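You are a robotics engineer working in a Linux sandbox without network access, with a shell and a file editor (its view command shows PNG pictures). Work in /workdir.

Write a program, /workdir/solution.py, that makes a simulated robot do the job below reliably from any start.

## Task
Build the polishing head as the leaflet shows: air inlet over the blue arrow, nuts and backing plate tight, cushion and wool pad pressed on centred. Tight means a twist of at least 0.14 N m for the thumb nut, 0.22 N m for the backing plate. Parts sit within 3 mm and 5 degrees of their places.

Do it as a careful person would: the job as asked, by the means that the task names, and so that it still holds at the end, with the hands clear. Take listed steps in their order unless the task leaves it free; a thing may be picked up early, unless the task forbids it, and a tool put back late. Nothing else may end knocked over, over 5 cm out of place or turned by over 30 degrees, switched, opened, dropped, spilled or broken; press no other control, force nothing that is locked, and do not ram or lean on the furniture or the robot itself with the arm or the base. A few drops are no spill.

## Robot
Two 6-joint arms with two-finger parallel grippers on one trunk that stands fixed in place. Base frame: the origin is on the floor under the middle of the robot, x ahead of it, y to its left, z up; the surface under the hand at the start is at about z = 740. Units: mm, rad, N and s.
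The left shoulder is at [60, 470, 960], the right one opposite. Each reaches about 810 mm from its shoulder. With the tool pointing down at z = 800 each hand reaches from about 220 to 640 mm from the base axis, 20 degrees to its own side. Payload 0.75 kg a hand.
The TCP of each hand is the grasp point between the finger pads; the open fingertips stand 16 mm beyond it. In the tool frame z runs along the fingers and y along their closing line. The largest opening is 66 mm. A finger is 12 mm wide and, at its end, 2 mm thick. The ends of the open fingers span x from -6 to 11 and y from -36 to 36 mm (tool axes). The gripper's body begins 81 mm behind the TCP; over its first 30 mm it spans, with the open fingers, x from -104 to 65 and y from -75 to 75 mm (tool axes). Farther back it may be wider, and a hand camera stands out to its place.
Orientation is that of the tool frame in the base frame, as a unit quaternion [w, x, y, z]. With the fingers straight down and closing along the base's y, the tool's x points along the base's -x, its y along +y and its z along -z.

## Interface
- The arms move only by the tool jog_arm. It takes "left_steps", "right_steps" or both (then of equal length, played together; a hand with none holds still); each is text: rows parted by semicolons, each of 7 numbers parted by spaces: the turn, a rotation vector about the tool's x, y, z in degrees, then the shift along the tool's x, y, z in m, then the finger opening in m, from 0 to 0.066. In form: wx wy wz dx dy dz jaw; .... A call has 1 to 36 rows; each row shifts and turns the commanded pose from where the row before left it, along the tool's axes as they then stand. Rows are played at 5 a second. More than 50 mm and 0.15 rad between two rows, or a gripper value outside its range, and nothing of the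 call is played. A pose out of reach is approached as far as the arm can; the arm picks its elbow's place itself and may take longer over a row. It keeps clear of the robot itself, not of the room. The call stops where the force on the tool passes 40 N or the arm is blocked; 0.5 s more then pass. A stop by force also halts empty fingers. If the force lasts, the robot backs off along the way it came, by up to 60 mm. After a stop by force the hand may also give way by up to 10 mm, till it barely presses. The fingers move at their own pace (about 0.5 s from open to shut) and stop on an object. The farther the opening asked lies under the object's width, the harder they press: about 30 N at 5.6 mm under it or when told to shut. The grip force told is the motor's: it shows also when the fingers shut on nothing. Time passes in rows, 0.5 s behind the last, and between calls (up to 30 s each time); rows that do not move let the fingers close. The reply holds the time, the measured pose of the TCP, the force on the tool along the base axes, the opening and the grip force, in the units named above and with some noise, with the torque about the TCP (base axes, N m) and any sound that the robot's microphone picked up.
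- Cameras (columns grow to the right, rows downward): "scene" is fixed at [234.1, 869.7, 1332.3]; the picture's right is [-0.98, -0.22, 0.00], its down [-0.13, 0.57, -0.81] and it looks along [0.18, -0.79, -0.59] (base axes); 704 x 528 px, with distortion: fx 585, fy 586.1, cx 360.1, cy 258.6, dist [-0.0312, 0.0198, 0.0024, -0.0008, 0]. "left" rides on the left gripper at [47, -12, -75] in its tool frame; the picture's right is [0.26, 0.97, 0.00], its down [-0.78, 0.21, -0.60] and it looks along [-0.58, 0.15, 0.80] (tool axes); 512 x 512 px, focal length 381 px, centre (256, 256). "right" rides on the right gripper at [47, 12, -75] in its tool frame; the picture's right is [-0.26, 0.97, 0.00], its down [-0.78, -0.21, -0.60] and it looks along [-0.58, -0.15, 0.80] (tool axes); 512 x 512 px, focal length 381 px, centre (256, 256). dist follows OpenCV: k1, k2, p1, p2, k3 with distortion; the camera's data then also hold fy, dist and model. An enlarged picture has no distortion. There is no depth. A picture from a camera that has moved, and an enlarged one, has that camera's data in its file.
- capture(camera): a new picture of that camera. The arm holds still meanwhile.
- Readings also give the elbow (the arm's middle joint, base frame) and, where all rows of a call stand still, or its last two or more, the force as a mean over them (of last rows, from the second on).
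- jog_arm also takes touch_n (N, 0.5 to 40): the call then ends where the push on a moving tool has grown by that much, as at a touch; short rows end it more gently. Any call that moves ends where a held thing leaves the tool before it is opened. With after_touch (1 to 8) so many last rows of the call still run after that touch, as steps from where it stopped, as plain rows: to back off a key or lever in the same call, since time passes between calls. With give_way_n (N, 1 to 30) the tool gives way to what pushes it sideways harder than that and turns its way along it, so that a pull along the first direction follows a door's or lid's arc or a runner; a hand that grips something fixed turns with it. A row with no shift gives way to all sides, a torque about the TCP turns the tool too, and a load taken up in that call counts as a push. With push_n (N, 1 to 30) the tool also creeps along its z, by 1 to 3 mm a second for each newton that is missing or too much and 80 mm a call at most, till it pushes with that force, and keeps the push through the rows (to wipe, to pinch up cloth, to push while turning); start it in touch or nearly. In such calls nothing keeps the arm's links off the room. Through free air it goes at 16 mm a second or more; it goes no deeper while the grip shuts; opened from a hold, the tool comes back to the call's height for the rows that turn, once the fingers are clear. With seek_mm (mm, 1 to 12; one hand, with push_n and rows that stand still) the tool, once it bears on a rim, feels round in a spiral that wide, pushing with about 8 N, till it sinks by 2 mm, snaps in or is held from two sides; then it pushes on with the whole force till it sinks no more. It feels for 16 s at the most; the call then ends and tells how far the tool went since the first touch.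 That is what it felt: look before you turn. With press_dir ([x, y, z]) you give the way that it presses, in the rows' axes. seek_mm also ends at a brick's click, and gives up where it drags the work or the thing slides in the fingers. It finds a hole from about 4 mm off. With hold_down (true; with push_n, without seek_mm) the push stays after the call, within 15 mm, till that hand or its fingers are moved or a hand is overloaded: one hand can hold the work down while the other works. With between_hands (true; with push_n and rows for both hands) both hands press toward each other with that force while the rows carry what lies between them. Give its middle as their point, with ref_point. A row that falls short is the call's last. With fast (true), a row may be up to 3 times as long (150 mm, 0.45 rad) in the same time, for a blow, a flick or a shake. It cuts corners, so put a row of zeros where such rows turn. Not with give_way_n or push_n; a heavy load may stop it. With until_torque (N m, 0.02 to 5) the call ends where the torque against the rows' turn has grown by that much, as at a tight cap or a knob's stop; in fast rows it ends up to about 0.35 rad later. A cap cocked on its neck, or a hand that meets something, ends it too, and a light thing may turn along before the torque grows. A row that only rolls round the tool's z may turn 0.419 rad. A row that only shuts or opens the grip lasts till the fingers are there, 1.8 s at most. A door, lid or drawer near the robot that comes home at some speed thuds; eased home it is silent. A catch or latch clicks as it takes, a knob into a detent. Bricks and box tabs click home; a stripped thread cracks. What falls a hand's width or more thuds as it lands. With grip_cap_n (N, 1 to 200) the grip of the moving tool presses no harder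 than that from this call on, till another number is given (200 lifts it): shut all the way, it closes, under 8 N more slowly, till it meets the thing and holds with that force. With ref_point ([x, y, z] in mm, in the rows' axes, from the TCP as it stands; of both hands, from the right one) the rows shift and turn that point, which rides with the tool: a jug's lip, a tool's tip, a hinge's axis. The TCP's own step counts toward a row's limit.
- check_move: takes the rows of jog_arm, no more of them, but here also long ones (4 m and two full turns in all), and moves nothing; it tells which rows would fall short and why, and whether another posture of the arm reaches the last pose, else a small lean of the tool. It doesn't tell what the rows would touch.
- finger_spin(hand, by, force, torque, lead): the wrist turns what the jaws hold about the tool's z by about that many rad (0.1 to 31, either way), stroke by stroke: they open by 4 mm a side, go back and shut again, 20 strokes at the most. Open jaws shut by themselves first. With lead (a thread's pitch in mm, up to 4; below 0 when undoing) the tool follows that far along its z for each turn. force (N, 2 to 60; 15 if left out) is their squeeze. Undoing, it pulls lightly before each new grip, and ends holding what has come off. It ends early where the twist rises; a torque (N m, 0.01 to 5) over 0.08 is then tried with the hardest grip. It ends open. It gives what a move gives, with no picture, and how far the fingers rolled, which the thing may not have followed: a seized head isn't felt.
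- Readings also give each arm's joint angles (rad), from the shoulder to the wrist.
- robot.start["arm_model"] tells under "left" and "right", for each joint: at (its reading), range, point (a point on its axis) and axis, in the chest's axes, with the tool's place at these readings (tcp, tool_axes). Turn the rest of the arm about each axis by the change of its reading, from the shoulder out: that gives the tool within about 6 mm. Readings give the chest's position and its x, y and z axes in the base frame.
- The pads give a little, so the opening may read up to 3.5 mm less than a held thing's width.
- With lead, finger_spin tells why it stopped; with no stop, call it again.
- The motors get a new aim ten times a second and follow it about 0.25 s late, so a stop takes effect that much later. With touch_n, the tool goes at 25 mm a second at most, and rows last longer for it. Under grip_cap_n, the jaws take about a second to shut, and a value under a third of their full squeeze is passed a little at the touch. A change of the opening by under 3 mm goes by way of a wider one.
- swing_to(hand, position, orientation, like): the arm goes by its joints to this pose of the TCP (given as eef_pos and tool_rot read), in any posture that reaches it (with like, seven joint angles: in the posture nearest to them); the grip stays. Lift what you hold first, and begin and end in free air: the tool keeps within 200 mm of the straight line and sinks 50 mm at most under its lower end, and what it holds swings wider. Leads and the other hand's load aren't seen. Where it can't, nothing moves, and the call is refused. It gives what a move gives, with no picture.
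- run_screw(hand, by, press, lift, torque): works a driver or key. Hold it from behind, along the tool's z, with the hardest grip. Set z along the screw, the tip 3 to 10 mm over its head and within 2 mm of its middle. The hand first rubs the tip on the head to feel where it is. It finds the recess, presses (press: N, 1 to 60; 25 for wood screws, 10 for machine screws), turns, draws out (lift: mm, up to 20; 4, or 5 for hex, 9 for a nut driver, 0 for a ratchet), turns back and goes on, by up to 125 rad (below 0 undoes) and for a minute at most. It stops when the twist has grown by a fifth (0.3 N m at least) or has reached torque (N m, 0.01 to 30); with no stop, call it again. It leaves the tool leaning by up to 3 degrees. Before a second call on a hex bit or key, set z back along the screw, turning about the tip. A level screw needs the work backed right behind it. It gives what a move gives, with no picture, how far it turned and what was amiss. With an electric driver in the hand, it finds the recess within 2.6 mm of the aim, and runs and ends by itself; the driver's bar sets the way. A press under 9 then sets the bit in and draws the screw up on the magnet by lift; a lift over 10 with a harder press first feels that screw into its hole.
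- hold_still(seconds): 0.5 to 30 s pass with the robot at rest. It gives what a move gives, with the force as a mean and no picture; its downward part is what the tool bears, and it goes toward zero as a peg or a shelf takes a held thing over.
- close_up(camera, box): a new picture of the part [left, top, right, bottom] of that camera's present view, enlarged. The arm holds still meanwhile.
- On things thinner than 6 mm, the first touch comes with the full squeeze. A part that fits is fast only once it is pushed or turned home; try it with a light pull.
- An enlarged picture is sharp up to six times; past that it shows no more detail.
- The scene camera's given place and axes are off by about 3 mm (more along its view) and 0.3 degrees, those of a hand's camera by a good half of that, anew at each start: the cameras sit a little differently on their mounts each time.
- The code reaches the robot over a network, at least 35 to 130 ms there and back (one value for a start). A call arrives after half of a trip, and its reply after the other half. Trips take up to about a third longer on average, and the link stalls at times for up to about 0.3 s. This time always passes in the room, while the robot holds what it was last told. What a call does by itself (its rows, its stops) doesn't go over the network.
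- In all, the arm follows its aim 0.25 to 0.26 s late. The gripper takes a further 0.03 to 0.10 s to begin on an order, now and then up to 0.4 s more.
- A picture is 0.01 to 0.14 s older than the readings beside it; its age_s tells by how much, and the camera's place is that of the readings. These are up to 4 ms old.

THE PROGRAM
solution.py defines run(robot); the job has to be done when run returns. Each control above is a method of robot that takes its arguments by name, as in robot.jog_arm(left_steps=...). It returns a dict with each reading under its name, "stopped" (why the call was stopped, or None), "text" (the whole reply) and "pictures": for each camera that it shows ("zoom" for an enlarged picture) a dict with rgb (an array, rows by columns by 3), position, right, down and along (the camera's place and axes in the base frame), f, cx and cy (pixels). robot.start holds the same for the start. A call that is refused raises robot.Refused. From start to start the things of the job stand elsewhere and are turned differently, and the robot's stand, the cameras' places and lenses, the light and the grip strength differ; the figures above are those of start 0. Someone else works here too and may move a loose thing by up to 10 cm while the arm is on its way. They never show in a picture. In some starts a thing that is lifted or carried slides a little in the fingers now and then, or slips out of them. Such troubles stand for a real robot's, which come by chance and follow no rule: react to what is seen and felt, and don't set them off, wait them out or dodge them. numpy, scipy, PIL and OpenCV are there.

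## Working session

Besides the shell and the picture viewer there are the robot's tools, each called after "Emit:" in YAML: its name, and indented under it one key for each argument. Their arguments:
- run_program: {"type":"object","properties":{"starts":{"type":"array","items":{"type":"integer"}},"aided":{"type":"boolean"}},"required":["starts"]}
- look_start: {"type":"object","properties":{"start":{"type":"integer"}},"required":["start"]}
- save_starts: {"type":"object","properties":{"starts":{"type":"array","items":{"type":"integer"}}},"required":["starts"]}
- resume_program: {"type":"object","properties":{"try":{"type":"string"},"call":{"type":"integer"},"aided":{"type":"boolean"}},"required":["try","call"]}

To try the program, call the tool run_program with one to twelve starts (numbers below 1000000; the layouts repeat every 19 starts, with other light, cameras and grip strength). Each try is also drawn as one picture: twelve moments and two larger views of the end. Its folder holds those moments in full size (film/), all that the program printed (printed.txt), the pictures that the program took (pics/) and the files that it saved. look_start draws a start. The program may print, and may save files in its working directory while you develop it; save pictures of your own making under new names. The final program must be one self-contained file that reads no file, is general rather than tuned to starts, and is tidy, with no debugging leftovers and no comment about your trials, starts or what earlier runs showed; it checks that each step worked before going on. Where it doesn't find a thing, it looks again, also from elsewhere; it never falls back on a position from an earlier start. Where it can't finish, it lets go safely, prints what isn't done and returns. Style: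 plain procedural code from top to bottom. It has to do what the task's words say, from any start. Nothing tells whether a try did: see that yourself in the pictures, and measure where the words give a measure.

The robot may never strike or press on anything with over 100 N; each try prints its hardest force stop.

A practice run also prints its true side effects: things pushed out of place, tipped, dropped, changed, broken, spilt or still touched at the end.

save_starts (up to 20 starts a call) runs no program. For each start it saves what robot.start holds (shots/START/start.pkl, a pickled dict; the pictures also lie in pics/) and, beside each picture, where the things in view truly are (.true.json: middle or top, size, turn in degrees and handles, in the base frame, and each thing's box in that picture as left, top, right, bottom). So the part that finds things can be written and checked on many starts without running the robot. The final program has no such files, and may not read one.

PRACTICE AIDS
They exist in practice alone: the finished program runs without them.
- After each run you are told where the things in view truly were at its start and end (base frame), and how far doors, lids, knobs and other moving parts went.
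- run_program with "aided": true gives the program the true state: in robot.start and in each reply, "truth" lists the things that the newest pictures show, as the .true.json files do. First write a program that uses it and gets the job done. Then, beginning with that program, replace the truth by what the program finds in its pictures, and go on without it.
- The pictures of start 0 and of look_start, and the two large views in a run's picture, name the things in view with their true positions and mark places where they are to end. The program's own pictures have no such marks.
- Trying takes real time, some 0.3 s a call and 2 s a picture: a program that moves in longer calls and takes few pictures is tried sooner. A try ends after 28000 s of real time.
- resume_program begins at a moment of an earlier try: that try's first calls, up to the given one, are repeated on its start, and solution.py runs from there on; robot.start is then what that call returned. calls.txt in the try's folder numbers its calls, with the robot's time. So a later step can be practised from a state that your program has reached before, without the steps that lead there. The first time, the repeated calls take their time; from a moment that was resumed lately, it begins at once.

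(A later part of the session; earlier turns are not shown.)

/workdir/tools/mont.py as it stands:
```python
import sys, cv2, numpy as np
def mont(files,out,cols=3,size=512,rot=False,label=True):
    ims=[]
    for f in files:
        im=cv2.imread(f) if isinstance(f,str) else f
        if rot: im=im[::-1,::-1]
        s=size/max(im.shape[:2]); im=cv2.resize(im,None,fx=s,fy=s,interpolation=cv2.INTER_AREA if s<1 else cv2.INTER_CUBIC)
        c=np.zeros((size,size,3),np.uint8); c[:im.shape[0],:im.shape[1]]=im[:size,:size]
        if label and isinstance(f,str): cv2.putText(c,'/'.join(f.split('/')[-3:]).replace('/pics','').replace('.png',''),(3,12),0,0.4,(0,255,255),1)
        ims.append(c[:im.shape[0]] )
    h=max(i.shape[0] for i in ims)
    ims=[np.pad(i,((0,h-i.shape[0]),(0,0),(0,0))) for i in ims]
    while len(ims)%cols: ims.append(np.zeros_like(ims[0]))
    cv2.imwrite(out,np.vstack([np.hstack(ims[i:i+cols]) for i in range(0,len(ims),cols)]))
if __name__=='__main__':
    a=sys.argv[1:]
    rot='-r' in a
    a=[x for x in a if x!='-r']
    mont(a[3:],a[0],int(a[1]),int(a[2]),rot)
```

Emit:
run_program:
  starts: [0,2,3,4,6,7,9,10,11,12,13,14]
  aided: true

```text
start 0: the program ran to its end; ended at 1180 s after 874 calls; force stops 0; side effects: none; picture: runs/055_start0/film.png
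truly, at the start (base frame, mm): air motor middle [595.0, 296.0, 788.0], turned -120.0 degrees; clamp flange middle [343.0, 428.0, 749.0], turned -47.0 degrees; splash guard middle [317.0, 284.0, 748.0], turned 69.0 degrees; thumb nut middle [366.0, 161.0, 747.0], turned 175.0 degrees; thumb nut middle [440.0, 11.0, 747.0], turned 155.0 degrees; thumb nut middle [304.0, 158.0, 747.0], turned -136.0 degrees; backing plate middle [477.0, -209.0, 755.0], turned -76.0 degrees; foam cushion middle [590.0, -146.0, 746.0], turned -163.0 degrees; small wool pad middle [538.0, -5.0, 749.0], turned 167.0 degrees; mounting flange middle [490.0, 170.0, 786.0], turned -90.0 degrees
truly, at the end (base frame, mm): air motor middle [482.0, 169.0, 799.0], turned -90.0 degrees; clamp flange middle [469.0, 290.0, 749.0], turned -143.0 degrees; splash guard middle [597.0, 137.0, 748.0], turned -171.0 degrees; backing plate middle [477.0, -209.0, 755.0], turned -76.0 degrees; foam cushion middle [590.0, -146.0, 746.0], turned -163.0 degrees; small wool pad middle [538.0, -5.0, 749.0], turned 167.0 degrees; test amplifier middle [555.0, -885.0, 790.0], turned -90.0 degrees
Setback: the left arm was stopped: stopped in row 24 (left hand): the held thing left the tool; the commanded pose is now the measured one
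Setback: the clamp is not where it was
Setback: the clamp is not where it was
Setback: the clamp is not where it was
Setback: the clamp is not where it was
Gave up, as the clamp is not where it was. Not done: put on the clamp, put on the nut, run a nut down, tighten a nut, put on the guard, put on the plate, run the plate down, tighten the plate, press on the cushion, press on the pad.

start 2: the program ran to its end; ended at 887 s after 709 calls; force stops 0; side effects: none; picture: runs/055_start2/film.png
truly, at the start (base frame, mm): air motor middle [491.0, -222.0, 788.0], turned -45.0 degrees; clamp flange middle [638.0, 165.0, 749.0], turned -54.0 degrees; splash guard middle [454.0, 194.0, 748.0], turned -96.0 degrees; thumb nut middle [588.0, -179.0, 747.0], turned -146.0 degrees; thumb nut middle [487.0, 77.0, 747.0], turned -175.0 degrees; thumb nut middle [350.0, -42.0, 747.0], turned 170.0 degrees; backing plate middle [381.0, -124.0, 755.0], turned 25.0 degrees; foam cushion middle [281.0, -135.0, 746.0], turned -95.0 degrees; small wool pad middle [393.0, -380.0, 749.0], turned 90.0 degrees; mounting flange middle [490.0, -80.0, 786.0], turned -90.0 degrees; leaflet middle [776.0, -164.0, 873.0], turned -86.0 degrees
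truly, at the end (base frame, mm): air motor middle [481.0, -80.0, 799.0], turned -90.0 degrees; clamp flange middle [500.0, -80.0, 818.0], turned -90.0 degrees; splash guard middle [490.0, -81.0, 837.0], turned -126.0 degrees; thumb nut middle [470.0, -45.0, 828.0], turned -148.0 degrees; thumb nut middle [530.0, -80.0, 828.0], turned 137.0 degrees; thumb nut middle [470.0, -114.0, 828.0], turned 108.0 degrees; backing plate middle [490.0, -81.0, 852.0], turned 25.0 degrees; foam cushion middle [490.0, -81.0, 873.0], turned -54.0 degrees; small wool pad middle [490.0, -81.0, 888.0], turned 39.0 degrees
The polishing head is built.

start 3: the program ran to its end; ended at 951 s after 724 calls; force stops 1, the hardest at 40 N; side effects: none; picture: runs/055_start3/film.png
truly, at the start (base frame, mm): air motor middle [626.0, 87.0, 788.0], turned 156.0 degrees; clamp flange middle [377.0, 371.0, 749.0], turned 93.0 degrees; splash guard middle [741.0, 380.0, 748.0], turned 34.0 degrees; thumb nut middle [456.0, -220.0, 747.0], turned 58.0 degrees; thumb nut middle [391.0, 292.0, 747.0], turned -108.0 degrees; thumb nut middle [298.0, -46.0, 747.0], turned -2.0 degrees; backing plate middle [608.0, 282.0, 755.0], turned 94.0 degrees; foam cushion middle [522.0, -67.0, 746.0], turned -112.0 degrees; small wool pad middle [538.0, -182.0, 749.0], turned 85.0 degrees; mounting flange middle [490.0, 120.0, 786.0], turned -90.0 degrees
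truly, at the end (base frame, mm): air motor middle [482.0, 120.0, 799.0], turned -90.0 degrees; clamp flange middle [486.0, 129.0, 818.0], turned 30.0 degrees; splash guard middle [491.0, 120.0, 837.0], turned 44.0 degrees; thumb nut middle [471.0, 85.0, 828.0], turned 118.0 degrees; thumb nut middle [530.0, 120.0, 828.0], turned 173.0 degrees; thumb nut middle [471.0, 154.0, 828.0], turned 29.0 degrees; backing plate middle [581.0, 136.0, 758.0], turned 91.0 degrees; foam cushion middle [522.0, -67.0, 746.0], turned -112.0 degrees; small wool pad middle [538.0, -182.0, 749.0], turned 85.0 degrees
Setback: the left arm was stopped: stopped in row 7 (left hand): the force on the tool passed its limit at 40 N (the readings are from after the stop); the commanded pose is now the measured one
Setback: the fingers landed on something
Setback: the fingers landed on something
Setback: the fingers landed on something
Setback: the fingers landed on something
Setback: the fingers landed on something
Gave up, as the fingers landed on something. Not done: put on the plate, run the plate down, tighten the plate, press on the cushion, press on the pad.

start 4: the program ran to its end; ended at 786 s after 654 calls; force stops 0; side effects: none; picture: runs/055_start4/film.png
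truly, at the start (base frame, mm): air motor middle [346.0, 194.0, 788.0], turned 13.0 degrees; clamp flange middle [421.0, 434.0, 749.0], turned -58.0 degrees; splash guard middle [611.0, 218.0, 748.0], turned -133.0 degrees; thumb nut middle [381.0, 115.0, 747.0], turned -173.0 degrees; thumb nut middle [567.0, 81.0, 747.0], turned -134.0 degrees; thumb nut middle [431.0, -15.0, 747.0], turned -107.0 degrees; backing plate middle [545.0, 339.0, 755.0], turned -9.0 degrees; foam cushion middle [573.0, 3.0, 746.0], turned 57.0 degrees; small wool pad middle [472.0, -115.0, 749.0], turned 2.0 degrees; mounting flange middle [490.0, 170.0, 786.0], turned -90.0 degrees
truly, at the end (base frame, mm): air motor middle [481.0, 170.0, 799.0], turned -90.0 degrees; clamp flange middle [500.0, 170.0, 818.0], turned -90.0 degrees; splash guard middle [490.0, 171.0, 837.0], turned -112.0 degrees; thumb nut middle [530.0, 170.0, 828.0], turned -152.0 degrees; thumb nut middle [470.0, 136.0, 828.0], turned -143.0 degrees; thumb nut middle [470.0, 205.0, 828.0], turned -87.0 degrees; backing plate middle [490.0, 171.0, 852.0], turned -18.0 degrees; foam cushion middle [490.0, 171.0, 873.0], turned 17.0 degrees; small wool pad middle [490.0, 171.0, 888.0], turned -71.0 degrees; test amplifier middle [555.0, -885.0, 790.0], turned -90.0 degrees
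The polishing head is built.

start 6: the program ran to its end; ended at 951 s after 754 calls; force stops 0; side effects: none; picture: runs/055_start6/film.png
truly, at the start (base frame, mm): air motor middle [602.0, 255.0, 788.0], turned -121.0 degrees; clamp flange middle [454.0, 395.0, 749.0], turned -85.0 degrees; splash guard middle [338.0, 227.0, 748.0], turned 103.0 degrees; thumb nut middle [455.0, -68.0, 747.0], turned 22.0 degrees; thumb nut middle [344.0, 52.0, 747.0], turned -140.0 degrees; thumb nut middle [379.0, -137.0, 747.0], turned 65.0 degrees; backing plate middle [540.0, -252.0, 755.0], turned 19.0 degrees; foam cushion middle [613.0, 9.0, 746.0], turned -7.0 degrees; small wool pad middle [518.0, -167.0, 749.0], turned -76.0 degrees; mounting flange middle [490.0, 120.0, 786.0], turned -90.0 degrees
truly, at the end (base frame, mm): air motor middle [482.0, 121.0, 799.0], turned -90.0 degrees; clamp flange middle [500.0, 121.0, 818.0], turned -90.0 degrees; splash guard middle [490.0, 121.0, 837.0], turned 6.0 degrees; thumb nut middle [470.0, 155.0, 828.0], turned -8.0 degrees; thumb nut middle [470.0, 86.0, 828.0], turned -104.0 degrees; thumb nut middle [530.0, 120.0, 828.0], turned 125.0 degrees; backing plate middle [490.0, 121.0, 852.0], turned 79.0 degrees; foam cushion middle [490.0, 121.0, 873.0], turned 48.0 degrees; small wool pad middle [490.0, 121.0, 888.0], turned -24.0 degrees
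The polishing head is built.

start 7: the program ran to its end; ended at 2545 s after 2169 calls; force stops 0; side effects: none; picture: runs/055_start7/film.png
truly, at the start (base frame, mm): air motor middle [440.0, 247.0, 788.0], turned 129.0 degrees; clamp flange middle [457.0, 417.0, 749.0], turned 75.0 degrees; splash guard middle [578.0, 407.0, 748.0], turned 177.0 degrees; thumb nut middle [310.0, 237.0, 747.0], turned 85.0 degrees; thumb nut middle [522.0, -54.0, 747.0], turned -7.0 degrees; thumb nut middle [588.0, -19.0, 747.0], turned 50.0 degrees; backing plate middle [401.0, -34.0, 755.0], turned -35.0 degrees; foam cushion middle [618.0, 55.0, 746.0], turned 177.0 degrees; small wool pad middle [567.0, -179.0, 749.0], turned 89.0 degrees; mounting flange middle [490.0, 120.0, 786.0], turned -90.0 degrees
truly, at the end (base frame, mm): air motor middle [481.0, 119.0, 799.0], turned -90.0 degrees; clamp flange middle [485.0, 128.0, 818.0], turned 30.0 degrees; splash guard middle [489.0, 120.0, 837.0], turned 127.0 degrees; thumb nut middle [470.0, 85.0, 828.0], turned 0.0 degrees; thumb nut middle [530.0, 120.0, 828.0], turned 25.0 degrees; thumb nut middle [470.0, 154.0, 828.0], turned 16.0 degrees; backing plate middle [490.0, 119.0, 852.0], turned -14.0 degrees; foam cushion middle [490.0, 119.0, 873.0], turned 107.0 degrees; small wool pad middle [490.0, 119.0, 888.0], turned 138.0 degrees
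Setback: no way was found to carry the nut
Setback: no way was found to carry the nut
Setback: the nut does not lie as it seemed to
The polishing head is built.

start 9: the program ran to its end; ended at 967 s after 831 calls; force stops 0; side effects: none; picture: runs/055_start9/film.png
truly, at the start (base frame, mm): air motor middle [415.0, 348.0, 788.0], turned 6.0 degrees; clamp flange middle [609.0, 176.0, 749.0], turned -176.0 degrees; splash guard middle [525.0, 309.0, 748.0], turned -98.0 degrees; thumb nut middle [608.0, 76.0, 747.0], turned 101.0 degrees; thumb nut middle [397.0, -28.0, 747.0], turned -63.0 degrees; thumb nut middle [507.0, 241.0, 747.0], turned -43.0 degrees; backing plate middle [475.0, -18.0, 755.0], turned -83.0 degrees; foam cushion middle [615.0, -127.0, 746.0], turned -58.0 degrees; small wool pad middle [505.0, -224.0, 749.0], turned -53.0 degrees; mounting flange middle [490.0, 120.0, 786.0], turned -90.0 degrees
truly, at the end (base frame, mm): air motor middle [480.0, 120.0, 799.0], turned -90.0 degrees; clamp flange middle [484.0, 111.0, 818.0], turned 150.0 degrees; splash guard middle [489.0, 119.0, 837.0], turned -138.0 degrees; thumb nut middle [529.0, 120.0, 828.0], turned 65.0 degrees; thumb nut middle [470.0, 86.0, 828.0], turned -32.0 degrees; thumb nut middle [470.0, 155.0, 828.0], turned -105.0 degrees; backing plate middle [489.0, 120.0, 852.0], turned -74.0 degrees; foam cushion middle [489.0, 120.0, 873.0], turned -38.0 degrees; small wool pad middle [489.0, 120.0, 888.0], turned -5.0 degrees
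Setback: the left arm was stopped: stopped in row 8 (left hand): the held thing left the tool; the commanded pose is now the measured one
Setback: the left arm was stopped: stopped in row 1 (left hand): the held thing left the tool; the commanded pose is now the measured one
The polishing head is built.

start 10: the program ran to its end; ended at 976 s after 763 calls; force stops 0; side effects: none; picture: runs/055_start10/film.png
truly, at the start (base frame, mm): air motor middle [342.0, 68.0, 788.0], turned -136.0 degrees; clamp flange middle [544.0, 322.0, 749.0], turned 176.0 degrees; splash guard middle [430.0, 280.0, 748.0], turned 116.0 degrees; thumb nut middle [512.0, -84.0, 747.0], turned 8.0 degrees; thumb nut middle [562.0, 205.0, 747.0], turned -48.0 degrees; thumb nut middle [380.0, -189.0, 747.0], turned -68.0 degrees; backing plate middle [514.0, 4.0, 755.0], turned 75.0 degrees; foam cushion middle [506.0, -230.0, 746.0], turned -116.0 degrees; small wool pad middle [440.0, -102.0, 749.0], turned -165.0 degrees; mounting flange middle [490.0, 120.0, 786.0], turned -90.0 degrees; leaflet middle [780.0, 204.0, 873.0], turned -82.0 degrees
truly, at the end (base frame, mm): air motor middle [481.0, 120.0, 799.0], turned -91.0 degrees; clamp flange middle [485.0, 111.0, 818.0], turned 150.0 degrees; splash guard middle [490.0, 120.0, 837.0], turned 85.0 degrees; thumb nut middle [530.0, 119.0, 828.0], turned 59.0 degrees; thumb nut middle [470.0, 85.0, 828.0], turned -118.0 degrees; thumb nut middle [470.0, 154.0, 828.0], turned -39.0 degrees; backing plate middle [490.0, 120.0, 852.0], turned 64.0 degrees; foam cushion middle [490.0, 120.0, 873.0], turned -67.0 degrees; small wool pad middle [490.0, 120.0, 888.0], turned -145.0 degrees
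Setback: the nut is not where it was
The polishing head is built.

start 11: the program ran to its end; ended at 1118 s after 882 calls; force stops 0; side effects: none; picture: runs/055_start11/film.png
truly, at the start (base frame, mm): air motor middle [361.0, 54.0, 788.0], turned 17.0 degrees; clamp flange middle [605.0, 258.0, 749.0], turned 160.0 degrees; splash guard middle [342.0, 224.0, 748.0], turned -47.0 degrees; thumb nut middle [538.0, -64.0, 747.0], turned 84.0 degrees; thumb nut middle [556.0, 167.0, 747.0], turned -83.0 degrees; thumb nut middle [590.0, 74.0, 747.0], turned -61.0 degrees; backing plate middle [618.0, 141.0, 755.0], turned 146.0 degrees; foam cushion middle [430.0, -125.0, 746.0], turned 175.0 degrees; small wool pad middle [561.0, -181.0, 749.0], turned 26.0 degrees; mounting flange middle [490.0, 70.0, 786.0], turned -90.0 degrees
truly, at the end (base frame, mm): air motor middle [481.0, 71.0, 799.0], turned -90.0 degrees; clamp flange middle [485.0, 62.0, 818.0], turned 150.0 degrees; splash guard middle [489.0, 71.0, 837.0], turned 3.0 degrees; thumb nut middle [470.0, 35.0, 828.0], turned 75.0 degrees; thumb nut middle [530.0, 70.0, 828.0], turned -39.0 degrees; thumb nut middle [470.0, 105.0, 828.0], turned 30.0 degrees; backing plate middle [490.0, 71.0, 852.0], turned 135.0 degrees; foam cushion middle [490.0, 71.0, 873.0], turned 55.0 degrees; small wool pad middle [490.0, 71.0, 888.0], turned 75.0 degrees
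Setback: the left arm was stopped: stopped in row 15 (left hand): the held thing left the tool; the commanded pose is now the measured one
Setback: the work is not where it was
Setback: the cushion does not cling
The polishing head is built.

start 12: the program ran to its end; ended at 772 s after 560 calls; force stops 0; side effects: none; picture: runs/055_start12/film.png
truly, at the start (base frame, mm): air motor middle [333.0, 81.0, 788.0], turned -42.0 degrees; clamp flange middle [666.0, 339.0, 749.0], turned -150.0 degrees; splash guard middle [355.0, 404.0, 748.0], turned -145.0 degrees; thumb nut middle [363.0, 5.0, 747.0], turned 129.0 degrees; thumb nut middle [440.0, -97.0, 747.0], turned 71.0 degrees; thumb nut middle [405.0, -178.0, 747.0], turned 74.0 degrees; backing plate middle [504.0, 213.0, 755.0], turned 168.0 degrees; foam cushion middle [629.0, 105.0, 746.0], turned 160.0 degrees; small wool pad middle [562.0, -169.0, 749.0], turned -99.0 degrees; mounting flange middle [490.0, 70.0, 786.0], turned -90.0 degrees
truly, at the end (base frame, mm): air motor middle [481.0, 71.0, 799.0], turned -90.0 degrees; clamp flange middle [485.0, 62.0, 818.0], turned 150.0 degrees; splash guard middle [626.0, 45.0, 748.0], turned -85.0 degrees; thumb nut middle [529.0, 71.0, 828.0], turned -166.0 degrees; thumb nut middle [470.0, 105.0, 828.0], turned 109.0 degrees; thumb nut middle [469.0, 36.0, 828.0], turned 16.0 degrees; backing plate middle [504.0, 213.0, 755.0], turned 168.0 degrees; foam cushion middle [629.0, 106.0, 746.0], turned 160.0 degrees; small wool pad middle [562.0, -169.0, 749.0], turned -99.0 degrees
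Setback: the fingers landed on something
Setback: the fingers landed on something
Setback: the fingers landed on something
Setback: the fingers landed on something
Setback: the fingers landed on something
Gave up, as the fingers landed on something. Not done: put on the guard, put on the plate, run the plate down, tighten the plate, press on the cushion, press on the pad.

start 13: the program crashed; ended at 197 s after 138 calls; force stops 0; side effects: none; picture: runs/055_start13/film.png
truly, at the start (base frame, mm): air motor middle [425.0, 283.0, 788.0], turned 91.0 degrees; clamp flange middle [549.0, 404.0, 749.0], turned -23.0 degrees; splash guard middle [553.0, 254.0, 748.0], turned -134.0 degrees; thumb nut middle [658.0, -145.0, 747.0], turned -26.0 degrees; thumb nut middle [385.0, -157.0, 747.0], turned -148.0 degrees; thumb nut middle [514.0, -246.0, 747.0], turned 1.0 degrees; backing plate middle [454.0, 202.0, 755.0], turned 159.0 degrees; foam cushion middle [519.0, -126.0, 746.0], turned 70.0 degrees; small wool pad middle [515.0, -384.0, 749.0], turned 8.0 degrees; mounting flange middle [490.0, 20.0, 786.0], turned -90.0 degrees
truly, at the end (base frame, mm): air motor middle [425.0, 283.0, 788.0], turned 91.0 degrees; clamp flange middle [549.0, 404.0, 749.0], turned -23.0 degrees; splash guard middle [553.0, 254.0, 748.0], turned -134.0 degrees; thumb nut middle [658.0, -145.0, 747.0], turned -26.0 degrees; thumb nut middle [385.0, -157.0, 747.0], turned -148.0 degrees; thumb nut middle [457.0, -223.0, 747.0], turned 0.0 degrees; backing plate middle [454.0, 202.0, 755.0], turned 159.0 degrees; foam cushion middle [519.0, -126.0, 746.0], turned 70.0 degrees; small wool pad middle [515.0, -384.0, 749.0], turned 8.0 degrees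; mounting flange middle [490.0, 20.0, 786.0], turned -90.0 degrees; steel parts dish middle [805.0, -460.0, 761.0], turned -90.0 degrees
Setback: the nut is not where it was
Traceback (most recent call last):
  File "solution.py", line 1941, in run
    try: _run(robot)
         ~~~~^^^^^^^
  File "solution.py", line 1868, in run
    persist(*steps[0][1:])
    ~~~~~~~^^^^^^^^^^^^^^^
  File "solution.py", line 1837, in persist
    return action(*arguments)
  File "solution.py", line 1969, in make_room
    leg=plan_leg(part,True); free_spots=keep
  File "solution.py", line 1002, in plan_leg
    places = [part['pose'][:3, 3]] + free_spots(part, solids)
              ~~~~~~~~~~~~^^^^^^^
TypeError: 'NoneType' object is not subscriptable

start 14: the program ran to its end; ended at 2940 s after 1989 calls; force stops 0; side effects: none; picture: runs/055_start14/film.png
truly, at the start (base frame, mm): air motor middle [355.0, 127.0, 788.0], turned 169.0 degrees; clamp flange middle [427.0, 315.0, 749.0], turned -34.0 degrees; splash guard middle [593.0, 197.0, 748.0], turned 115.0 degrees; thumb nut middle [380.0, -31.0, 747.0], turned -80.0 degrees; thumb nut middle [570.0, -93.0, 747.0], turned 14.0 degrees; thumb nut middle [573.0, -39.0, 747.0], turned 148.0 degrees; backing plate middle [551.0, -184.0, 755.0], turned 60.0 degrees; foam cushion middle [448.0, -328.0, 746.0], turned 177.0 degrees; small wool pad middle [612.0, -284.0, 749.0], turned 167.0 degrees; mounting flange middle [490.0, 70.0, 786.0], turned -90.0 degrees
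truly, at the end (base frame, mm): air motor middle [480.0, 70.0, 799.0], turned -90.0 degrees; clamp flange middle [499.0, 70.0, 818.0], turned -90.0 degrees; splash guard middle [489.0, 70.0, 837.0], turned 86.0 degrees; thumb nut middle [469.0, 35.0, 828.0], turned -50.0 degrees; thumb nut middle [469.0, 105.0, 828.0], turned 41.0 degrees; thumb nut middle [529.0, 70.0, 828.0], turned 84.0 degrees; backing plate middle [489.0, 70.0, 852.0], turned 110.0 degrees; foam cushion middle [489.0, 70.0, 873.0], turned -123.0 degrees; small wool pad middle [593.0, 49.0, 749.0], turned 117.0 degrees
Setback: the pad is not where it was
Setback: the pad is not where it was
Setback: the pad is not where it was
Setback: no way was found to carry the pad
Setback: no way was found to carry the pad
Gave up, as no way was found to carry the pad. Not done: press on the pad.
```

```bash
cd /workdir/runs; for s in 2 3 4 6 7 9 10 11 12 14; do echo "== $s"; grep -E "SHADOW|DRAG|   drag |TROUBLE" 055_start$s/log.txt | cut -c1-210 | head -14; done
```

```text
== 2
194 SHADOW nut [ 590.37 -124.73  741.38]
505 DRAG? nut [ 590.37 -124.73  741.38] 48.35 0.15
517 DRAG nut [ 589.52 -124.8   741.06] right [68.06 32.  ]
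536    drag [-0.41 -3.07 -3.94  0.14  0.02 -0.27] [7.8, 3.4, -1.8]
538 DRAGGED [([471.0, -45.0, 828.0], {'yaw': -148.0, 'tilt': 0, 'foot_top_z': [821.0, 835.0]}), ([530.0, -80.0, 828.0], {'yaw': 136.0, 'tilt': 0, 'foot_top_z': [821.0, 835.0]}), ([583.0, -171.0, 747.0], {'yaw':
== 3
193 SHADOW plate [584.2  117.56 741.32]
262 TROUBLE the left arm was stopped: stopped in row 7 (left hand): the force on the tool passed its limit at 40 N (the readings are from after the stop); the commanded pose is now the measured one
766 DRAG? plate [573.9  128.86 741.32] 50.39 0.55
777 DRAG plate [573.64 131.05 740.99] left [-88.57  36.  ]
796    drag [ 2.38 -3.72  5.9  -0.69 -0.76  0.22] [-7.8, 2.9, 2.2]
798 DRAGGED [([581.0, 136.0, 758.0], {'yaw': 91.0, 'tilt': 51, 'foot_top_z': [723.0, 793.0]})]
842 TROUBLE the fingers landed on something
868 TROUBLE the fingers landed on something
892 TROUBLE the fingers landed on something
910 TROUBLE the fingers landed on something
935 TROUBLE the fingers landed on something
== 4
233 SHADOW pad [600.43 121.08 740.73]
691 DRAG? pad [600.43 121.08 740.73] 34.55 4.1
703 DRAG pad [600.2  122.28 740.03] left [-67.85  20.  ]
720    drag [-0.15  0.12 -2.32  0.04 -0.1  -0.32] [-0.6, 1.2, 3.1]
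721 DRAGGED [([633.0, 105.0, 749.0], {'yaw': -40.0, 'tilt': 0, 'foot_top_z': [740.0, 758.0]})]
== 6
218 SHADOW guard [594.42 111.29 740.2 ]
556 DRAG? guard [594.42 111.29 740.2 ] 57.86 0.35
568 DRAG guard [593.55 111.73 737.95] left [-78.87  39.  ]
588    drag [ 1.35 -0.74  1.26  0.16 -0.82  0.21] [-4.1, 1.4, 1.7]
590 DRAGGED [([609.0, 162.0, 748.0], {'yaw': -4.0, 'tilt': 0, 'foot_top_z': [740.0, 757.0]})]
== 7
256 SHADOW nut [579.79  66.1  740.95]
651 DRAG? nut [579.79  66.1  740.95] 101.75 52.48
663 DRAG nut [580.02  66.49 740.38] left [-77.87  28.  ]
677    drag [ 1.14 -2.36  0.11 -0.32 -0.47  0.14] [2.1, -2.5, 1.1]
679 DRAGGED [([575.0, 71.0, 747.0], {'yaw': 24.0, 'tilt': 0, 'foot_top_z': [740.0, 754.0]}), ([530.0, 120.0, 828.0], {'yaw': 27.0, 'tilt': 0, 'foot_top_z': [821.0, 835.0]}), ([471.0, 154.0, 828.0], {'yaw': 20.0
711 DRAG? nut [578.25  65.49 740.95] 104.21 51.63
729 DRAG nut [579.3   66.45 740.36] left [-77.99  28.  ]
741    drag [ 3.52 -2.31  3.67 -0.65 -0.87  0.52] [-3.2, 2.0, 0.4]
742 DRAGGED [([575.0, 71.0, 747.0], {'yaw': 24.0, 'tilt': 0, 'foot_top_z': [740.0, 754.0]}), ([530.0, 120.0, 828.0], {'yaw': 25.0, 'tilt': 0, 'foot_top_z': [821.0, 835.0]}), ([470.0, 154.0, 828.0], {'yaw': 20.0
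776 DRAG? nut [578.52  65.95 740.95] 106.53 54.38
795 DRAG nut [579.31  66.29 740.44] left [-77.94  28.  ]
807    drag [ 3.32 -2.14  5.01 -0.56 -0.56  0.28] [-4.4, 1.6, 0.8]
809 DRAGGED [([575.0, 71.0, 747.0], {'yaw': 24.0, 'tilt': 0, 'foot_top_z': [740.0, 754.0]}), ([530.0, 120.0, 828.0], {'yaw': 25.0, 'tilt': 0, 'foot_top_z': [821.0, 835.0]}), ([470.0, 154.0, 828.0], {'yaw': 20.0
842 DRAG? nut [578.65  66.12 740.95] 107.12 55.33
== 9
240 SHADOW cushion [596.17  54.84 742.15]
426 TROUBLE the left arm was stopped: stopped in row 8 (left hand): the held thing left the tool; the commanded pose is now the measured one
534 TROUBLE the left arm was stopped: stopped in row 1 (left hand): the held thing left the tool; the commanded pose is now the measured one
== 10
189 SHADOW pad [593.77 104.42 740.98]
421 TROUBLE the nut is not where it was
877 DRAG? pad [595.73 104.59 740.98] 20.55 0.76
890 DRAG pad [594.35 103.8  739.98] left [-89.29  45.  ]
908    drag [-0.59 -0.63 -1.84 -0.43 -0.1   0.15] [4.6, -1.7, -2.6]
910 DRAGGED [([609.0, 117.0, 749.0], {'yaw': -143.0, 'tilt': 0, 'foot_top_z': [740.0, 758.0]})]
== 11
214 SHADOW cushion [603.34  -0.59 741.88]
300 TROUBLE the left arm was stopped: stopped in row 15 (left hand): the held thing left the tool; the commanded pose is now the measured one
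758 TROUBLE the work is not where it was
956 TROUBLE the cushion does not cling
== 12
192 SHADOW guard [625.25  40.17 740.53]
650 DRAG? guard [625.25  40.17 740.53] 29.47 29.47
680 TROUBLE the fingers landed on something
685 DRAG? guard [625.6   41.16 738.1 ] 53.36 53.36
699 TROUBLE the fingers landed on something
704 DRAG? guard [625.38  41.22 738.09] 57.24 57.24
718 TROUBLE the fingers landed on something
724 DRAG? guard [625.52  41.25 738.08] 59.35 59.35
738 TROUBLE the fingers landed on something
743 DRAG? guard [625.41  41.48 738.05] 63.86 63.86
758 TROUBLE the fingers landed on something
== 14
191 SHADOW pad [600.22  51.27 741.51]
884 DRAG? pad [600.22  51.27 741.51] 72.71 2.72
894 DRAGGED [([590.0, 41.0, 749.0], {'yaw': 116.0, 'tilt': 0, 'foot_top_z': [740.0, 758.0]})]
894 TROUBLE the pad is not where it was
931 DRAG? pad [589.99  40.23 741.51] 101.78 7.89
940 DRAG pad [588.77  42.37 740.07] right [58.93 48.  ]
959    drag [ 9.08 -3.37 10.38  0.69 -1.16 -0.47] [-1.1, 0.0, -0.6]
961 DRAGGED [([590.0, 44.0, 749.0], {'yaw': 118.0, 'tilt': 0, 'foot_top_z': [740.0, 758.0]})]
970 DRAG? pad [589.92  42.88 741.51] 104.26 6.28
988 DRAG pad [590.37  42.02 741.06] left [-83.87  55.  ]
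1007    drag [ 4.29 -2.59  5.28 -0.95 -0.42  0.71] [-9.2, 3.1, 1.8]
1008 DRAGGED [([591.0, 44.0, 749.0], {'yaw': 118.0, 'tilt': 0, 'foot_top_z': [740.0, 758.0]})]
1041 DRAG? pad [590.7   42.5  741.51] 104.08 5.95
1058 DRAGGED [([591.0, 44.0, 749.0], {'yaw': 118.0, 'tilt': 0, 'foot_top_z': [740.0, 758.0]})]
```

```bash
cd /workdir/runs; grep -n -A60 "STOPPED" 055_start0/log.txt | grep -v "  low\|  reach" | cut -c1-170 | head -60; grep -E "pick clamp|identify clamp" 055_start0/log.txt | cut -c1-150
```

```text
166:372 STOPPED jog_arm stopped in row 24 (left hand): the held thing left the tool; the commanded  | 0.1 [476.37 197.75 871.17]
167-372 TROUBLE the left arm was stopped: stopped in row 24 (left hand): the held thing left the tool; the commanded pose is now the measured one
168-     fit 50 call 274 0.22 n276 [ 1.6  -2.47  0.18 -0.05  0.2   7.41]
169-381 identify clamp [481.69 291.81 740.61] 0.22 7.41 dz 0.18
170-     fit 51 call 276 0.76 n101 [-1.46  0.05 -0.24  0.05  0.13  4.85]
171-382 identify nut [309.79 162.51 740.61] 0.76 4.85 dz -0.24
172-     fit 52 call 278 0.82 n101 [-1.43  0.01 -0.33  0.01 -0.18  6.13]
173-384 identify nut [372.97 165.8  740.61] 0.82 6.13 dz -0.33
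174-     fit 53 call 280 0.78 n102 [-1.72  0.63 -0.1  -0.13 -0.12 -1.32]
175-385 identify nut [447.78  15.74 740.61] 0.78 -1.32 dz -0.1
176-     fit 54 call 282 0.97 n171 [-5.08  0.17  0.28  0.03 -0.03 -5.82]
177-386 identify guard [607.28 143.36 740.61] 0.97 -5.82 dz 0.28
178-     fit 55 call 284 0.87 n121 [-1.54  0.26 -0.44 -0.23 -0.17  8.88]
179-388 identify cushion [ 599.93 -140.97  740.61] 0.87 8.88 dz -0.44
180-     fit 56 call 286 0.85 n96 [ -3.07   0.91   0.59   0.05  -0.14 -42.52]
181-389 identify pad [547.51   0.92 740.61] 0.85 -42.52 dz 0.59
182-     fit 57 call 291 0.76 n129 [ -3.55   1.8    0.88  -0.13  -0.13 -14.09]
183-394 identify plate [ 487.63 -204.53  740.61] 0.76 -14.09 dz 0.88
184-     fit 58 call 296 0.21 n228 [-2.11 -7.4  -1.95 -0.27  0.17  7.35]
185-400 identify clamp [485.1  292.52 740.61] 0.21 7.35 dz -1.95
186-     fit 59 call 301 0.15 n165 [-8.72 -2.14  0.01 -0.12  0.04  6.63]
187-405 identify clamp [495.07 286.43 740.61] 0.15 6.63 dz 0.01
188-     fit 60 call 310 0.20 n274 [ 1.94  1.43  0.95  0.28 -0.04  7.41]
189-420 identify clamp [485.1  300.95 740.61] 0.2 7.41 dz 0.95
190-     fit 61 call 321 0.23 n219 [ 7.11  4.12  0.23 -0.01 -0.07  7.4 ]
191-437 identify clamp [474.34 303.46 740.61] 0.23 7.4 dz 0.23
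192-     fit 62 call 326 0.17 n221 [ 6.49  4.37  0.86  0.28 -0.21  6.17]
193-442 identify clamp [476.41 299.41 740.61] 0.17 6.17 dz 0.86
194-     fit 63 call 344 0.27 n228 [-4.97 -2.16 -1.3  -0.02  0.15  7.36]
195-468 identify clamp [485.39 291.52 740.61] 0.27 7.36 dz -1.3
196-     fit 64 call 352 0.20 n228 [ 3.17  3.99  0.52  0.07 -0.01  7.24]
197-478 identify clamp [476.07 284.71 740.61] 0.2 7.24 dz 0.52
198-     fit 65 call 354 0.09 n274 [-0.8   9.78 -0.18 -0.13  0.07 66.13]
199-479 identify clamp [857.08 630.23 740.61] 0.09 66.13 dz -0.18
200-     fit 66 call 359 0.22 n274 [ 0.7  -0.32  0.29 -0.   -0.12  7.53]
201-484 identify clamp [476.62 287.84 740.61] 0.22 7.53 dz 0.29
202-     fit 67 call 361 0.10 n274 [-1.25  2.27 -0.12 -0.08  0.1  81.11]
203-486 identify clamp [842.12 635.51 740.61] 0.1 81.11 dz -0.12
204-     fit 68 call 373 0.12 n179 [-4.37 -0.68 -0.13 -0.05 -0.05  7.04]
205-507 identify clamp [486.08 271.54 740.61] 0.12 7.04 dz -0.13
206-     fit 69 call 381 0.14 n271 [-1.78  1.02 -0.35 -0.02 -0.05  9.6 ]
207-516 identify clamp [481.57 280.69 740.61] 0.14 9.6 dz -0.35
208-     fit 70 call 386 0.14 n153 [ 1.66 -9.07  0.44 -0.04  0.07  7.48]
209-522 identify clamp [472.38 298.13 740.61] 0.14 7.48 dz 0.44
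210-     fit 71 call 391 0.09 n282 [ 2.29  9.42  0.03 -0.01 -0.   30.68]
211-527 identify clamp [854.58 608.57 740.61] 0.09 30.68 dz 0.03
212-558 MISSING clamp [([469.0, 290.0, 749.0], {'yaw': -143.0, 'tilt': 180, 'foot_top_z': [740.0, 759.0]})]
213-558 LEG clamp {'hand': 'left', 'tilt': np.int64(4), 'azimuth': np.int64(300), 'turn': np.int64(0), 'spot': None}
214-     fit 72 call 417 0.16 n149 [ 6.7   0.27 -0.38  0.    0.   -0.28]
215-570 pick clamp 0.16 [ 6.7   0.27 -0.38  0.    0.   -0.28]
216-570 TROUBLE the clamp is not where it was
217-     fit 73 call 424 0.22 n278 [ 0.53 -2.24  0.54  0.08  0.21  7.42]
218-579 identify clamp [483.05 292.61 740.61] 0.22 7.42 dz 0.54
219-     fit 74 call 426 0.74 n100 [-1.04 -0.38 -0.42  0.03  0.2   8.26]
220-581 identify nut [309.82 163.63 740.61] 0.74 8.26 dz -0.42
221-     fit 75 call 428 0.77 n100 [-1.36 -0.48  0.01 -0.1  -0.21 -0.55]
222-582 identify nut [372.91 166.91 740.61] 0.77 -0.55 dz 0.01
223-     fit 76 call 430 0.82 n102 [-1.78 -0.55  0.28 -0.11 -0.12 -8.71]
224-584 identify nut [447.61  17.06 740.61] 0.82 -8.71 dz 0.28
225-     fit 77 call 432 0.96 n170 [-3.68 -0.65  0.22  0.04 -0.03 -3.24]
207 identify clamp [338.44 426.67 740.61] 0.79 43.26 dz 0.71
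356 pick clamp 0.7 [-2.75 -2.7   0.34  0.14 -0.23 -0.04]
381 identify clamp [481.69 291.81 740.61] 0.22 7.41 dz 0.18
400 identify clamp [485.1  292.52 740.61] 0.21 7.35 dz -1.95
405 identify clamp [495.07 286.43 740.61] 0.15 6.63 dz 0.01
420 identify clamp [485.1  300.95 740.61] 0.2 7.41 dz 0.95
437 identify clamp [474.34 303.46 740.61] 0.23 7.4 dz 0.23
442 identify clamp [476.41 299.41 740.61] 0.17 6.17 dz 0.86
468 identify clamp [485.39 291.52 740.61] 0.27 7.36 dz -1.3
478 identify clamp [476.07 284.71 740.61] 0.2 7.24 dz 0.52
479 identify clamp [857.08 630.23 740.61] 0.09 66.13 dz -0.18
484 identify clamp [476.62 287.84 740.61] 0.22 7.53 dz 0.29
486 identify clamp [842.12 635.51 740.61] 0.1 81.11 dz -0.12
507 identify clamp [486.08 271.54 740.61] 0.12 7.04 dz -0.13
516 identify clamp [481.57 280.69 740.61] 0.14 9.6 dz -0.35
522 identify clamp [472.38 298.13 740.61] 0.14 7.48 dz 0.44
527 identify clamp [854.58 608.57 740.61] 0.09 30.68 dz 0.03
570 pick clamp 0.16 [ 6.7   0.27 -0.38  0.    0.   -0.28]
579 identify clamp [483.05 292.61 740.61] 0.22 7.42 dz 0.54
599 identify clamp [484.68 292.06 740.61] 0.21 7.2 dz -1.82
604 identify clamp [494.18 285.94 740.61] 0.2 7.26 dz -0.29
619 identify clamp [485.25 300.08 740.61] 0.26 7.48 dz -0.15
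636 identify clamp [474.24 304.21 740.61] 0.23 7.39 dz 0.28
641 identify clamp [475.19 300.2  740.61] 0.17 8.41 dz 0.38
667 identify clamp [485.38 291.77 740.61] 0.27 7.41 dz -1.12
677 identify clamp [476.21 284.71 740.61] 0.13 8.49 dz 0.15
678 identify clamp [859.86 630.55 740.61] 0.09 66.08 dz -0.13
683 identify clamp [476.39 286.58 740.61] 0.22 7.53 dz 0.91
685 identify clamp [847.44 634.36 740.61] 0.1 80.94 dz 0.0
705 identify clamp [486.26 271.13 740.61] 0.1 4.84 dz 0.17
715 identify clamp [482.78 281.14 740.61] 0.29 7.46 dz 2.03
721 identify clamp [471.96 297.32 740.61] 0.1 10.48 dz -0.04
726 identify clamp [856.28 609.16 740.61] 0.09 30.76 dz -0.01
751 identify clamp [ 717.97 -538.04  740.61] 0.05 15.82 dz 0.49
769 pick clamp 0.13 [ 1.23 -3.05  1.7  -0.04 -0.   -0.75]
779 identify clamp [483.28 292.03 740.61] 0.2 7.5 dz 0.15
799 identify clamp [484.39 292.23 740.61] 0.22 7.3 dz -1.39
804 identify clamp [493.3  285.91 740.61] 0.19 7.32 dz 0.19
819 identify clamp [485.21 300.52 740.61] 0.25 7.62 dz 2.24
836 identify clamp [474.62 301.99 740.61] 0.23 7.36 dz 0.43
841 identify clamp [475.75 300.39 740.61] 0.18 8.56 dz 0.85
868 identify clamp [484.38 291.88 740.61] 0.27 7.41 dz -1.63
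877 identify clamp [476.05 283.65 740.61] 0.14 5.61 dz -0.13
878 identify clamp [859.46 630.13 740.61] 0.08 66.66 dz -0.25
884 identify clamp [476.27 287.62 740.61] 0.22 7.46 dz 0.58
885 identify clamp [843.   632.91 740.61] 0.09 81.69 dz -0.4
906 identify clamp [485.61 270.3  740.61] 0.14 7.11 dz -0.36
915 identify clamp [482.26 281.46 740.61] 0.28 7.36 dz 1.6
921 identify clamp [473.32 297.38 740.61] 0.13 8.63 dz 0.12
926 identify clamp [856.75 609.22 740.61] 0.09 30.77 dz -0.01
968 pick clamp 0.14 [ 0.38  5.19  0.25 -0.07  0.01  0.7 ]
977 identify clamp [482.78 291.76 740.61] 0.22 7.5 dz 0.35
997 identify clamp [484.61 292.03 740.61] 0.22 7.38 dz -0.91
1002 identify clamp [491.62 285.79 740.61] 0.16 7.64 dz -0.47
1017 identify clamp [485.4  301.34 740.61] 0.25 7.59 dz 0.02
1034 identify clamp [473.38 304.   740.61] 0.23 7.35 dz -0.28
1039 identify clamp [476.16 299.68 740.61] 0.19 6.15 dz 0.89
1065 identify clamp [484.18 291.4  740.61] 0.27 7.4 dz -1.52
1075 identify clamp [475.65 284.79 740.61] 0.14 8.44 dz 0.39
1076 identify clamp [856.27 630.64 740.61] 0.1 66.25 dz -0.22
1081 identify clamp [476.48 287.05 740.61] 0.21 7.42 dz 0.55
1083 identify clamp [848.01 635.24 740.61] 0.1 80.81 dz -0.56
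1103 identify clamp [485.53 270.7  740.61] 0.1 4.93 dz 0.27
1113 identify clamp [482.1  281.2  740.61] 0.17 8.49 dz -0.92
1119 identify clamp [472.3  297.4  740.61] 0.12 8.63 dz -0.05
1124 identify clamp [856.76 609.59 740.61] 0.09 30.97 dz 0.06
1168 pick clamp 0.14 [-2.93 -5.06 -0.3  -0.02 -0.01 -1.01]
```

```bash
cd /workdir/runs; awk '/DRAG pad/{n++} n>=1&&n<=2' 055_start14/log.txt | grep -E "DRAG|press|  drag |drag\?" | cut -c1-120 | awk '!/press/ || NR%2==0' | head -40; echo; awk '/DRAG plate/{n++} n>=1' 055_start3/log.txt | grep -vE "fit|identify [cnp][ua]" | cut -c1-150 | awk '!/press/ || NR%2==0'| head -34; cd ..; python3 tools/mont.py /tmp/m.png 4 380 runs/055_start14/snap_drag[23].jpg runs/055_start3/snap_drag1.jpg runs/055_start7/snap_drag1.jpg
```

```text
940 DRAG pad [588.77  42.37 740.07] right [58.93 48.  ]
943    press 12 [ 1.24 -0.37  0.38  0.12 -0.16 -0.43] [-5.5, -3.6, 1.0]
945    press 8 [-1.56 -0.64 -4.88 -0.44  0.43  0.03] [-3.6, -2.3, 1.2]
946    press 4 [-0.33  1.13 -0.1   0.28 -0.21  0.19] [-7.6, -6.0, 2.2]
948    press 2 [ 0.59 -0.91 -0.03  0.24 -0.05  0.06] [-4.2, -3.0, 2.2]
950    press 0 [-0.99 -0.24 -1.64 -0.12 -0.03  0.2 ] [-1.0, -0.8, 1.1]
951    press -2 [-0.44  0.32 -2.78  0.05 -0.13 -0.07] [-5.0, -3.5, 1.5]
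953    press -4 [-0.14 -0.64 -5.32 -0.04  0.12 -0.18] [-3.7, -2.4, 1.5]
955    press -6 [-1.59 -2.1  -9.99 -0.44  0.6  -0.21] [-3.2, -2.7, 2.3]
959    drag [ 9.08 -3.37 10.38  0.69 -1.16 -0.47] [-1.1, 0.0, -0.6]
961 DRAGGED [([590.0, 44.0, 749.0], {'yaw': 118.0, 'tilt': 0, 'foot_top_z': [740.0, 758.0]})]
970   drag? left [-83.87  55.  ] [-83.87  48.  ] [26.41 63.75  0.  ] 6.28
970 DRAG? pad [589.92  42.88 741.51] 104.26 6.28
988 DRAG pad [590.37  42.02 741.06] left [-83.87  55.  ]
992    press 10 [-1.25 -1.1  -0.39  0.04 -0.03  0.06] [-7.8, 3.2, 3.2]
993    press 6 [ 0.5   1.13 -2.2   0.11 -0.1   0.09] [-2.5, 2.1, 1.5]
995    press 3 [ 0.12 -0.32  1.18 -0.18 -0.04  0.03] [-4.1, 1.7, 1.0]
996    press 1 [-0.09 -0.01  0.77 -0.15 -0.    0.1 ] [-6.7, 3.5, 3.2]
998    press -1 [-0.19 -0.01 -1.23 -0.15 -0.    0.1 ] [-6.0, 2.8, 4.0]
1000    press -3 [-1.67  0.43 -3.28  0.4  -0.08 -0.11] [-3.5, 1.7, 4.1]
1001    press -5 [-1.18  0.85 -5.11  0.52 -0.18 -0.15] [1.7, -0.7, 5.0]
1003    press -7 [-1.28  1.14 -6.91  0.51  0.45  0.16] [4.9, -2.2, 5.2]
1007    drag [ 4.29 -2.59  5.28 -0.95 -0.42  0.71] [-9.2, 3.1, 1.8]
1008 DRAGGED [([591.0, 44.0, 749.0], {'yaw': 118.0, 'tilt': 0, 'foot_top_z': [740.0, 758.0]})]
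1041   drag? left [-83.86  55.  ] [-78.86  45.  ] [26.41 63.75  0.  ] 5.95
1041 DRAG? pad [590.7   42.5  741.51] 104.08 5.95
1058 DRAGGED [([591.0, 44.0, 749.0], {'yaw': 118.0, 'tilt': 0, 'foot_top_z': [740.0, 758.0]})]
1095   drag? left [-83.83  55.  ] [-78.83  45.  ] [26.41 63.75  0.  ] 5.87
1095 DRAG? pad [590.81  42.76 741.51] 104.32 5.87

777 DRAG plate [573.64 131.05 740.99] left [-88.57  36.  ]
779 SOUND stops so far: 1, the hardest at 40 N
780 SOUND stops so far: 1, the hardest at 40 N
781 SOUND stops so far: 1, the hardest at 40 N
782 SOUND stops so far: 1, the hardest at 40 N
782    press 12 [ 1.29  0.2   1.27  0.13 -0.3  -0.03] [-3.1, 1.0, 1.1]
783 SOUND stops so far: 1, the hardest at 40 N
783    press 10 [ 0.85  0.52  1.05  0.23 -0.19  0.02] [-5.4, 2.3, 1.5]
784 SOUND stops so far: 1, the hardest at 40 N
784    press 8 [-0.23  0.07  0.29  0.04  0.14 -0.  ] [-6.3, 2.8, 1.2]
784 SOUND stops so far: 1, the hardest at 40 N
784    press 6 [-0.73  0.13  0.62 -0.14  0.11 -0.08] [-5.9, 2.4, 2.6]
785 SOUND stops so far: 1, the hardest at 40 N
785    press 4 [-2.05  0.34 -1.09 -0.04  0.52 -0.14] [-0.7, 0.2, 1.1]
786 SOUND stops so far: 1, the hardest at 40 N
786    press 3 [ 1.5  -0.11  3.12 -0.37 -0.32  0.4 ] [-3.4, 2.0, 2.1]
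787 SOUND stops so far: 1, the hardest at 40 N
787    press 2 [ 0.74  0.12  1.9  -0.21 -0.22  0.19] [-2.9, 1.7, 1.3]
788 SOUND stops so far: 1, the hardest at 40 N
788    press 1 [ 0.05  1.62  0.55  0.23 -0.39 -0.09] [-6.2, 2.3, 2.5]
789 SOUND stops so far: 1, the hardest at 40 N
789    press 0 [-0.31  1.16 -0.08  0.38 -0.13  0.17] [3.1, -1.6, 3.1]
789 SOUND stops so far: 1, the hardest at 40 N
789    press -1 [-0.5   1.16 -1.08  0.38 -0.13  0.17] [1.1, -1.1, 5.3]
790 SOUND stops so far: 1, the hardest at 40 N
790    press -2 [-0.42  0.76 -1.68  0.38 -0.18  0.01] [-2.9, 1.8, 4.1]
791 SOUND stops so far: 1, the hardest at 40 N
791    press -3 [-0.16  0.13 -2.76  0.23 -0.29  0.22] [-2.3, 0.5, 5.8]
792 SOUND stops so far: 1, the hardest at 40 N
792    press -4 [-0.51  1.2  -3.73  0.12 -0.09  0.06] [-4.8, 2.9, 7.2]
796 SOUND stops so far: 1, the hardest at 40 N
796    drag [ 2.38 -3.72  5.9  -0.69 -0.76  0.22] [-7.8, 2.9, 2.2]
798 SOUND stops so far: 1, the hardest at 40 N
798 DRAGGED [([581.0, 136.0, 758.0], {'yaw': 91.0, 'tilt': 51, 'foot_top_z': [723.0, 793.0]})]
```

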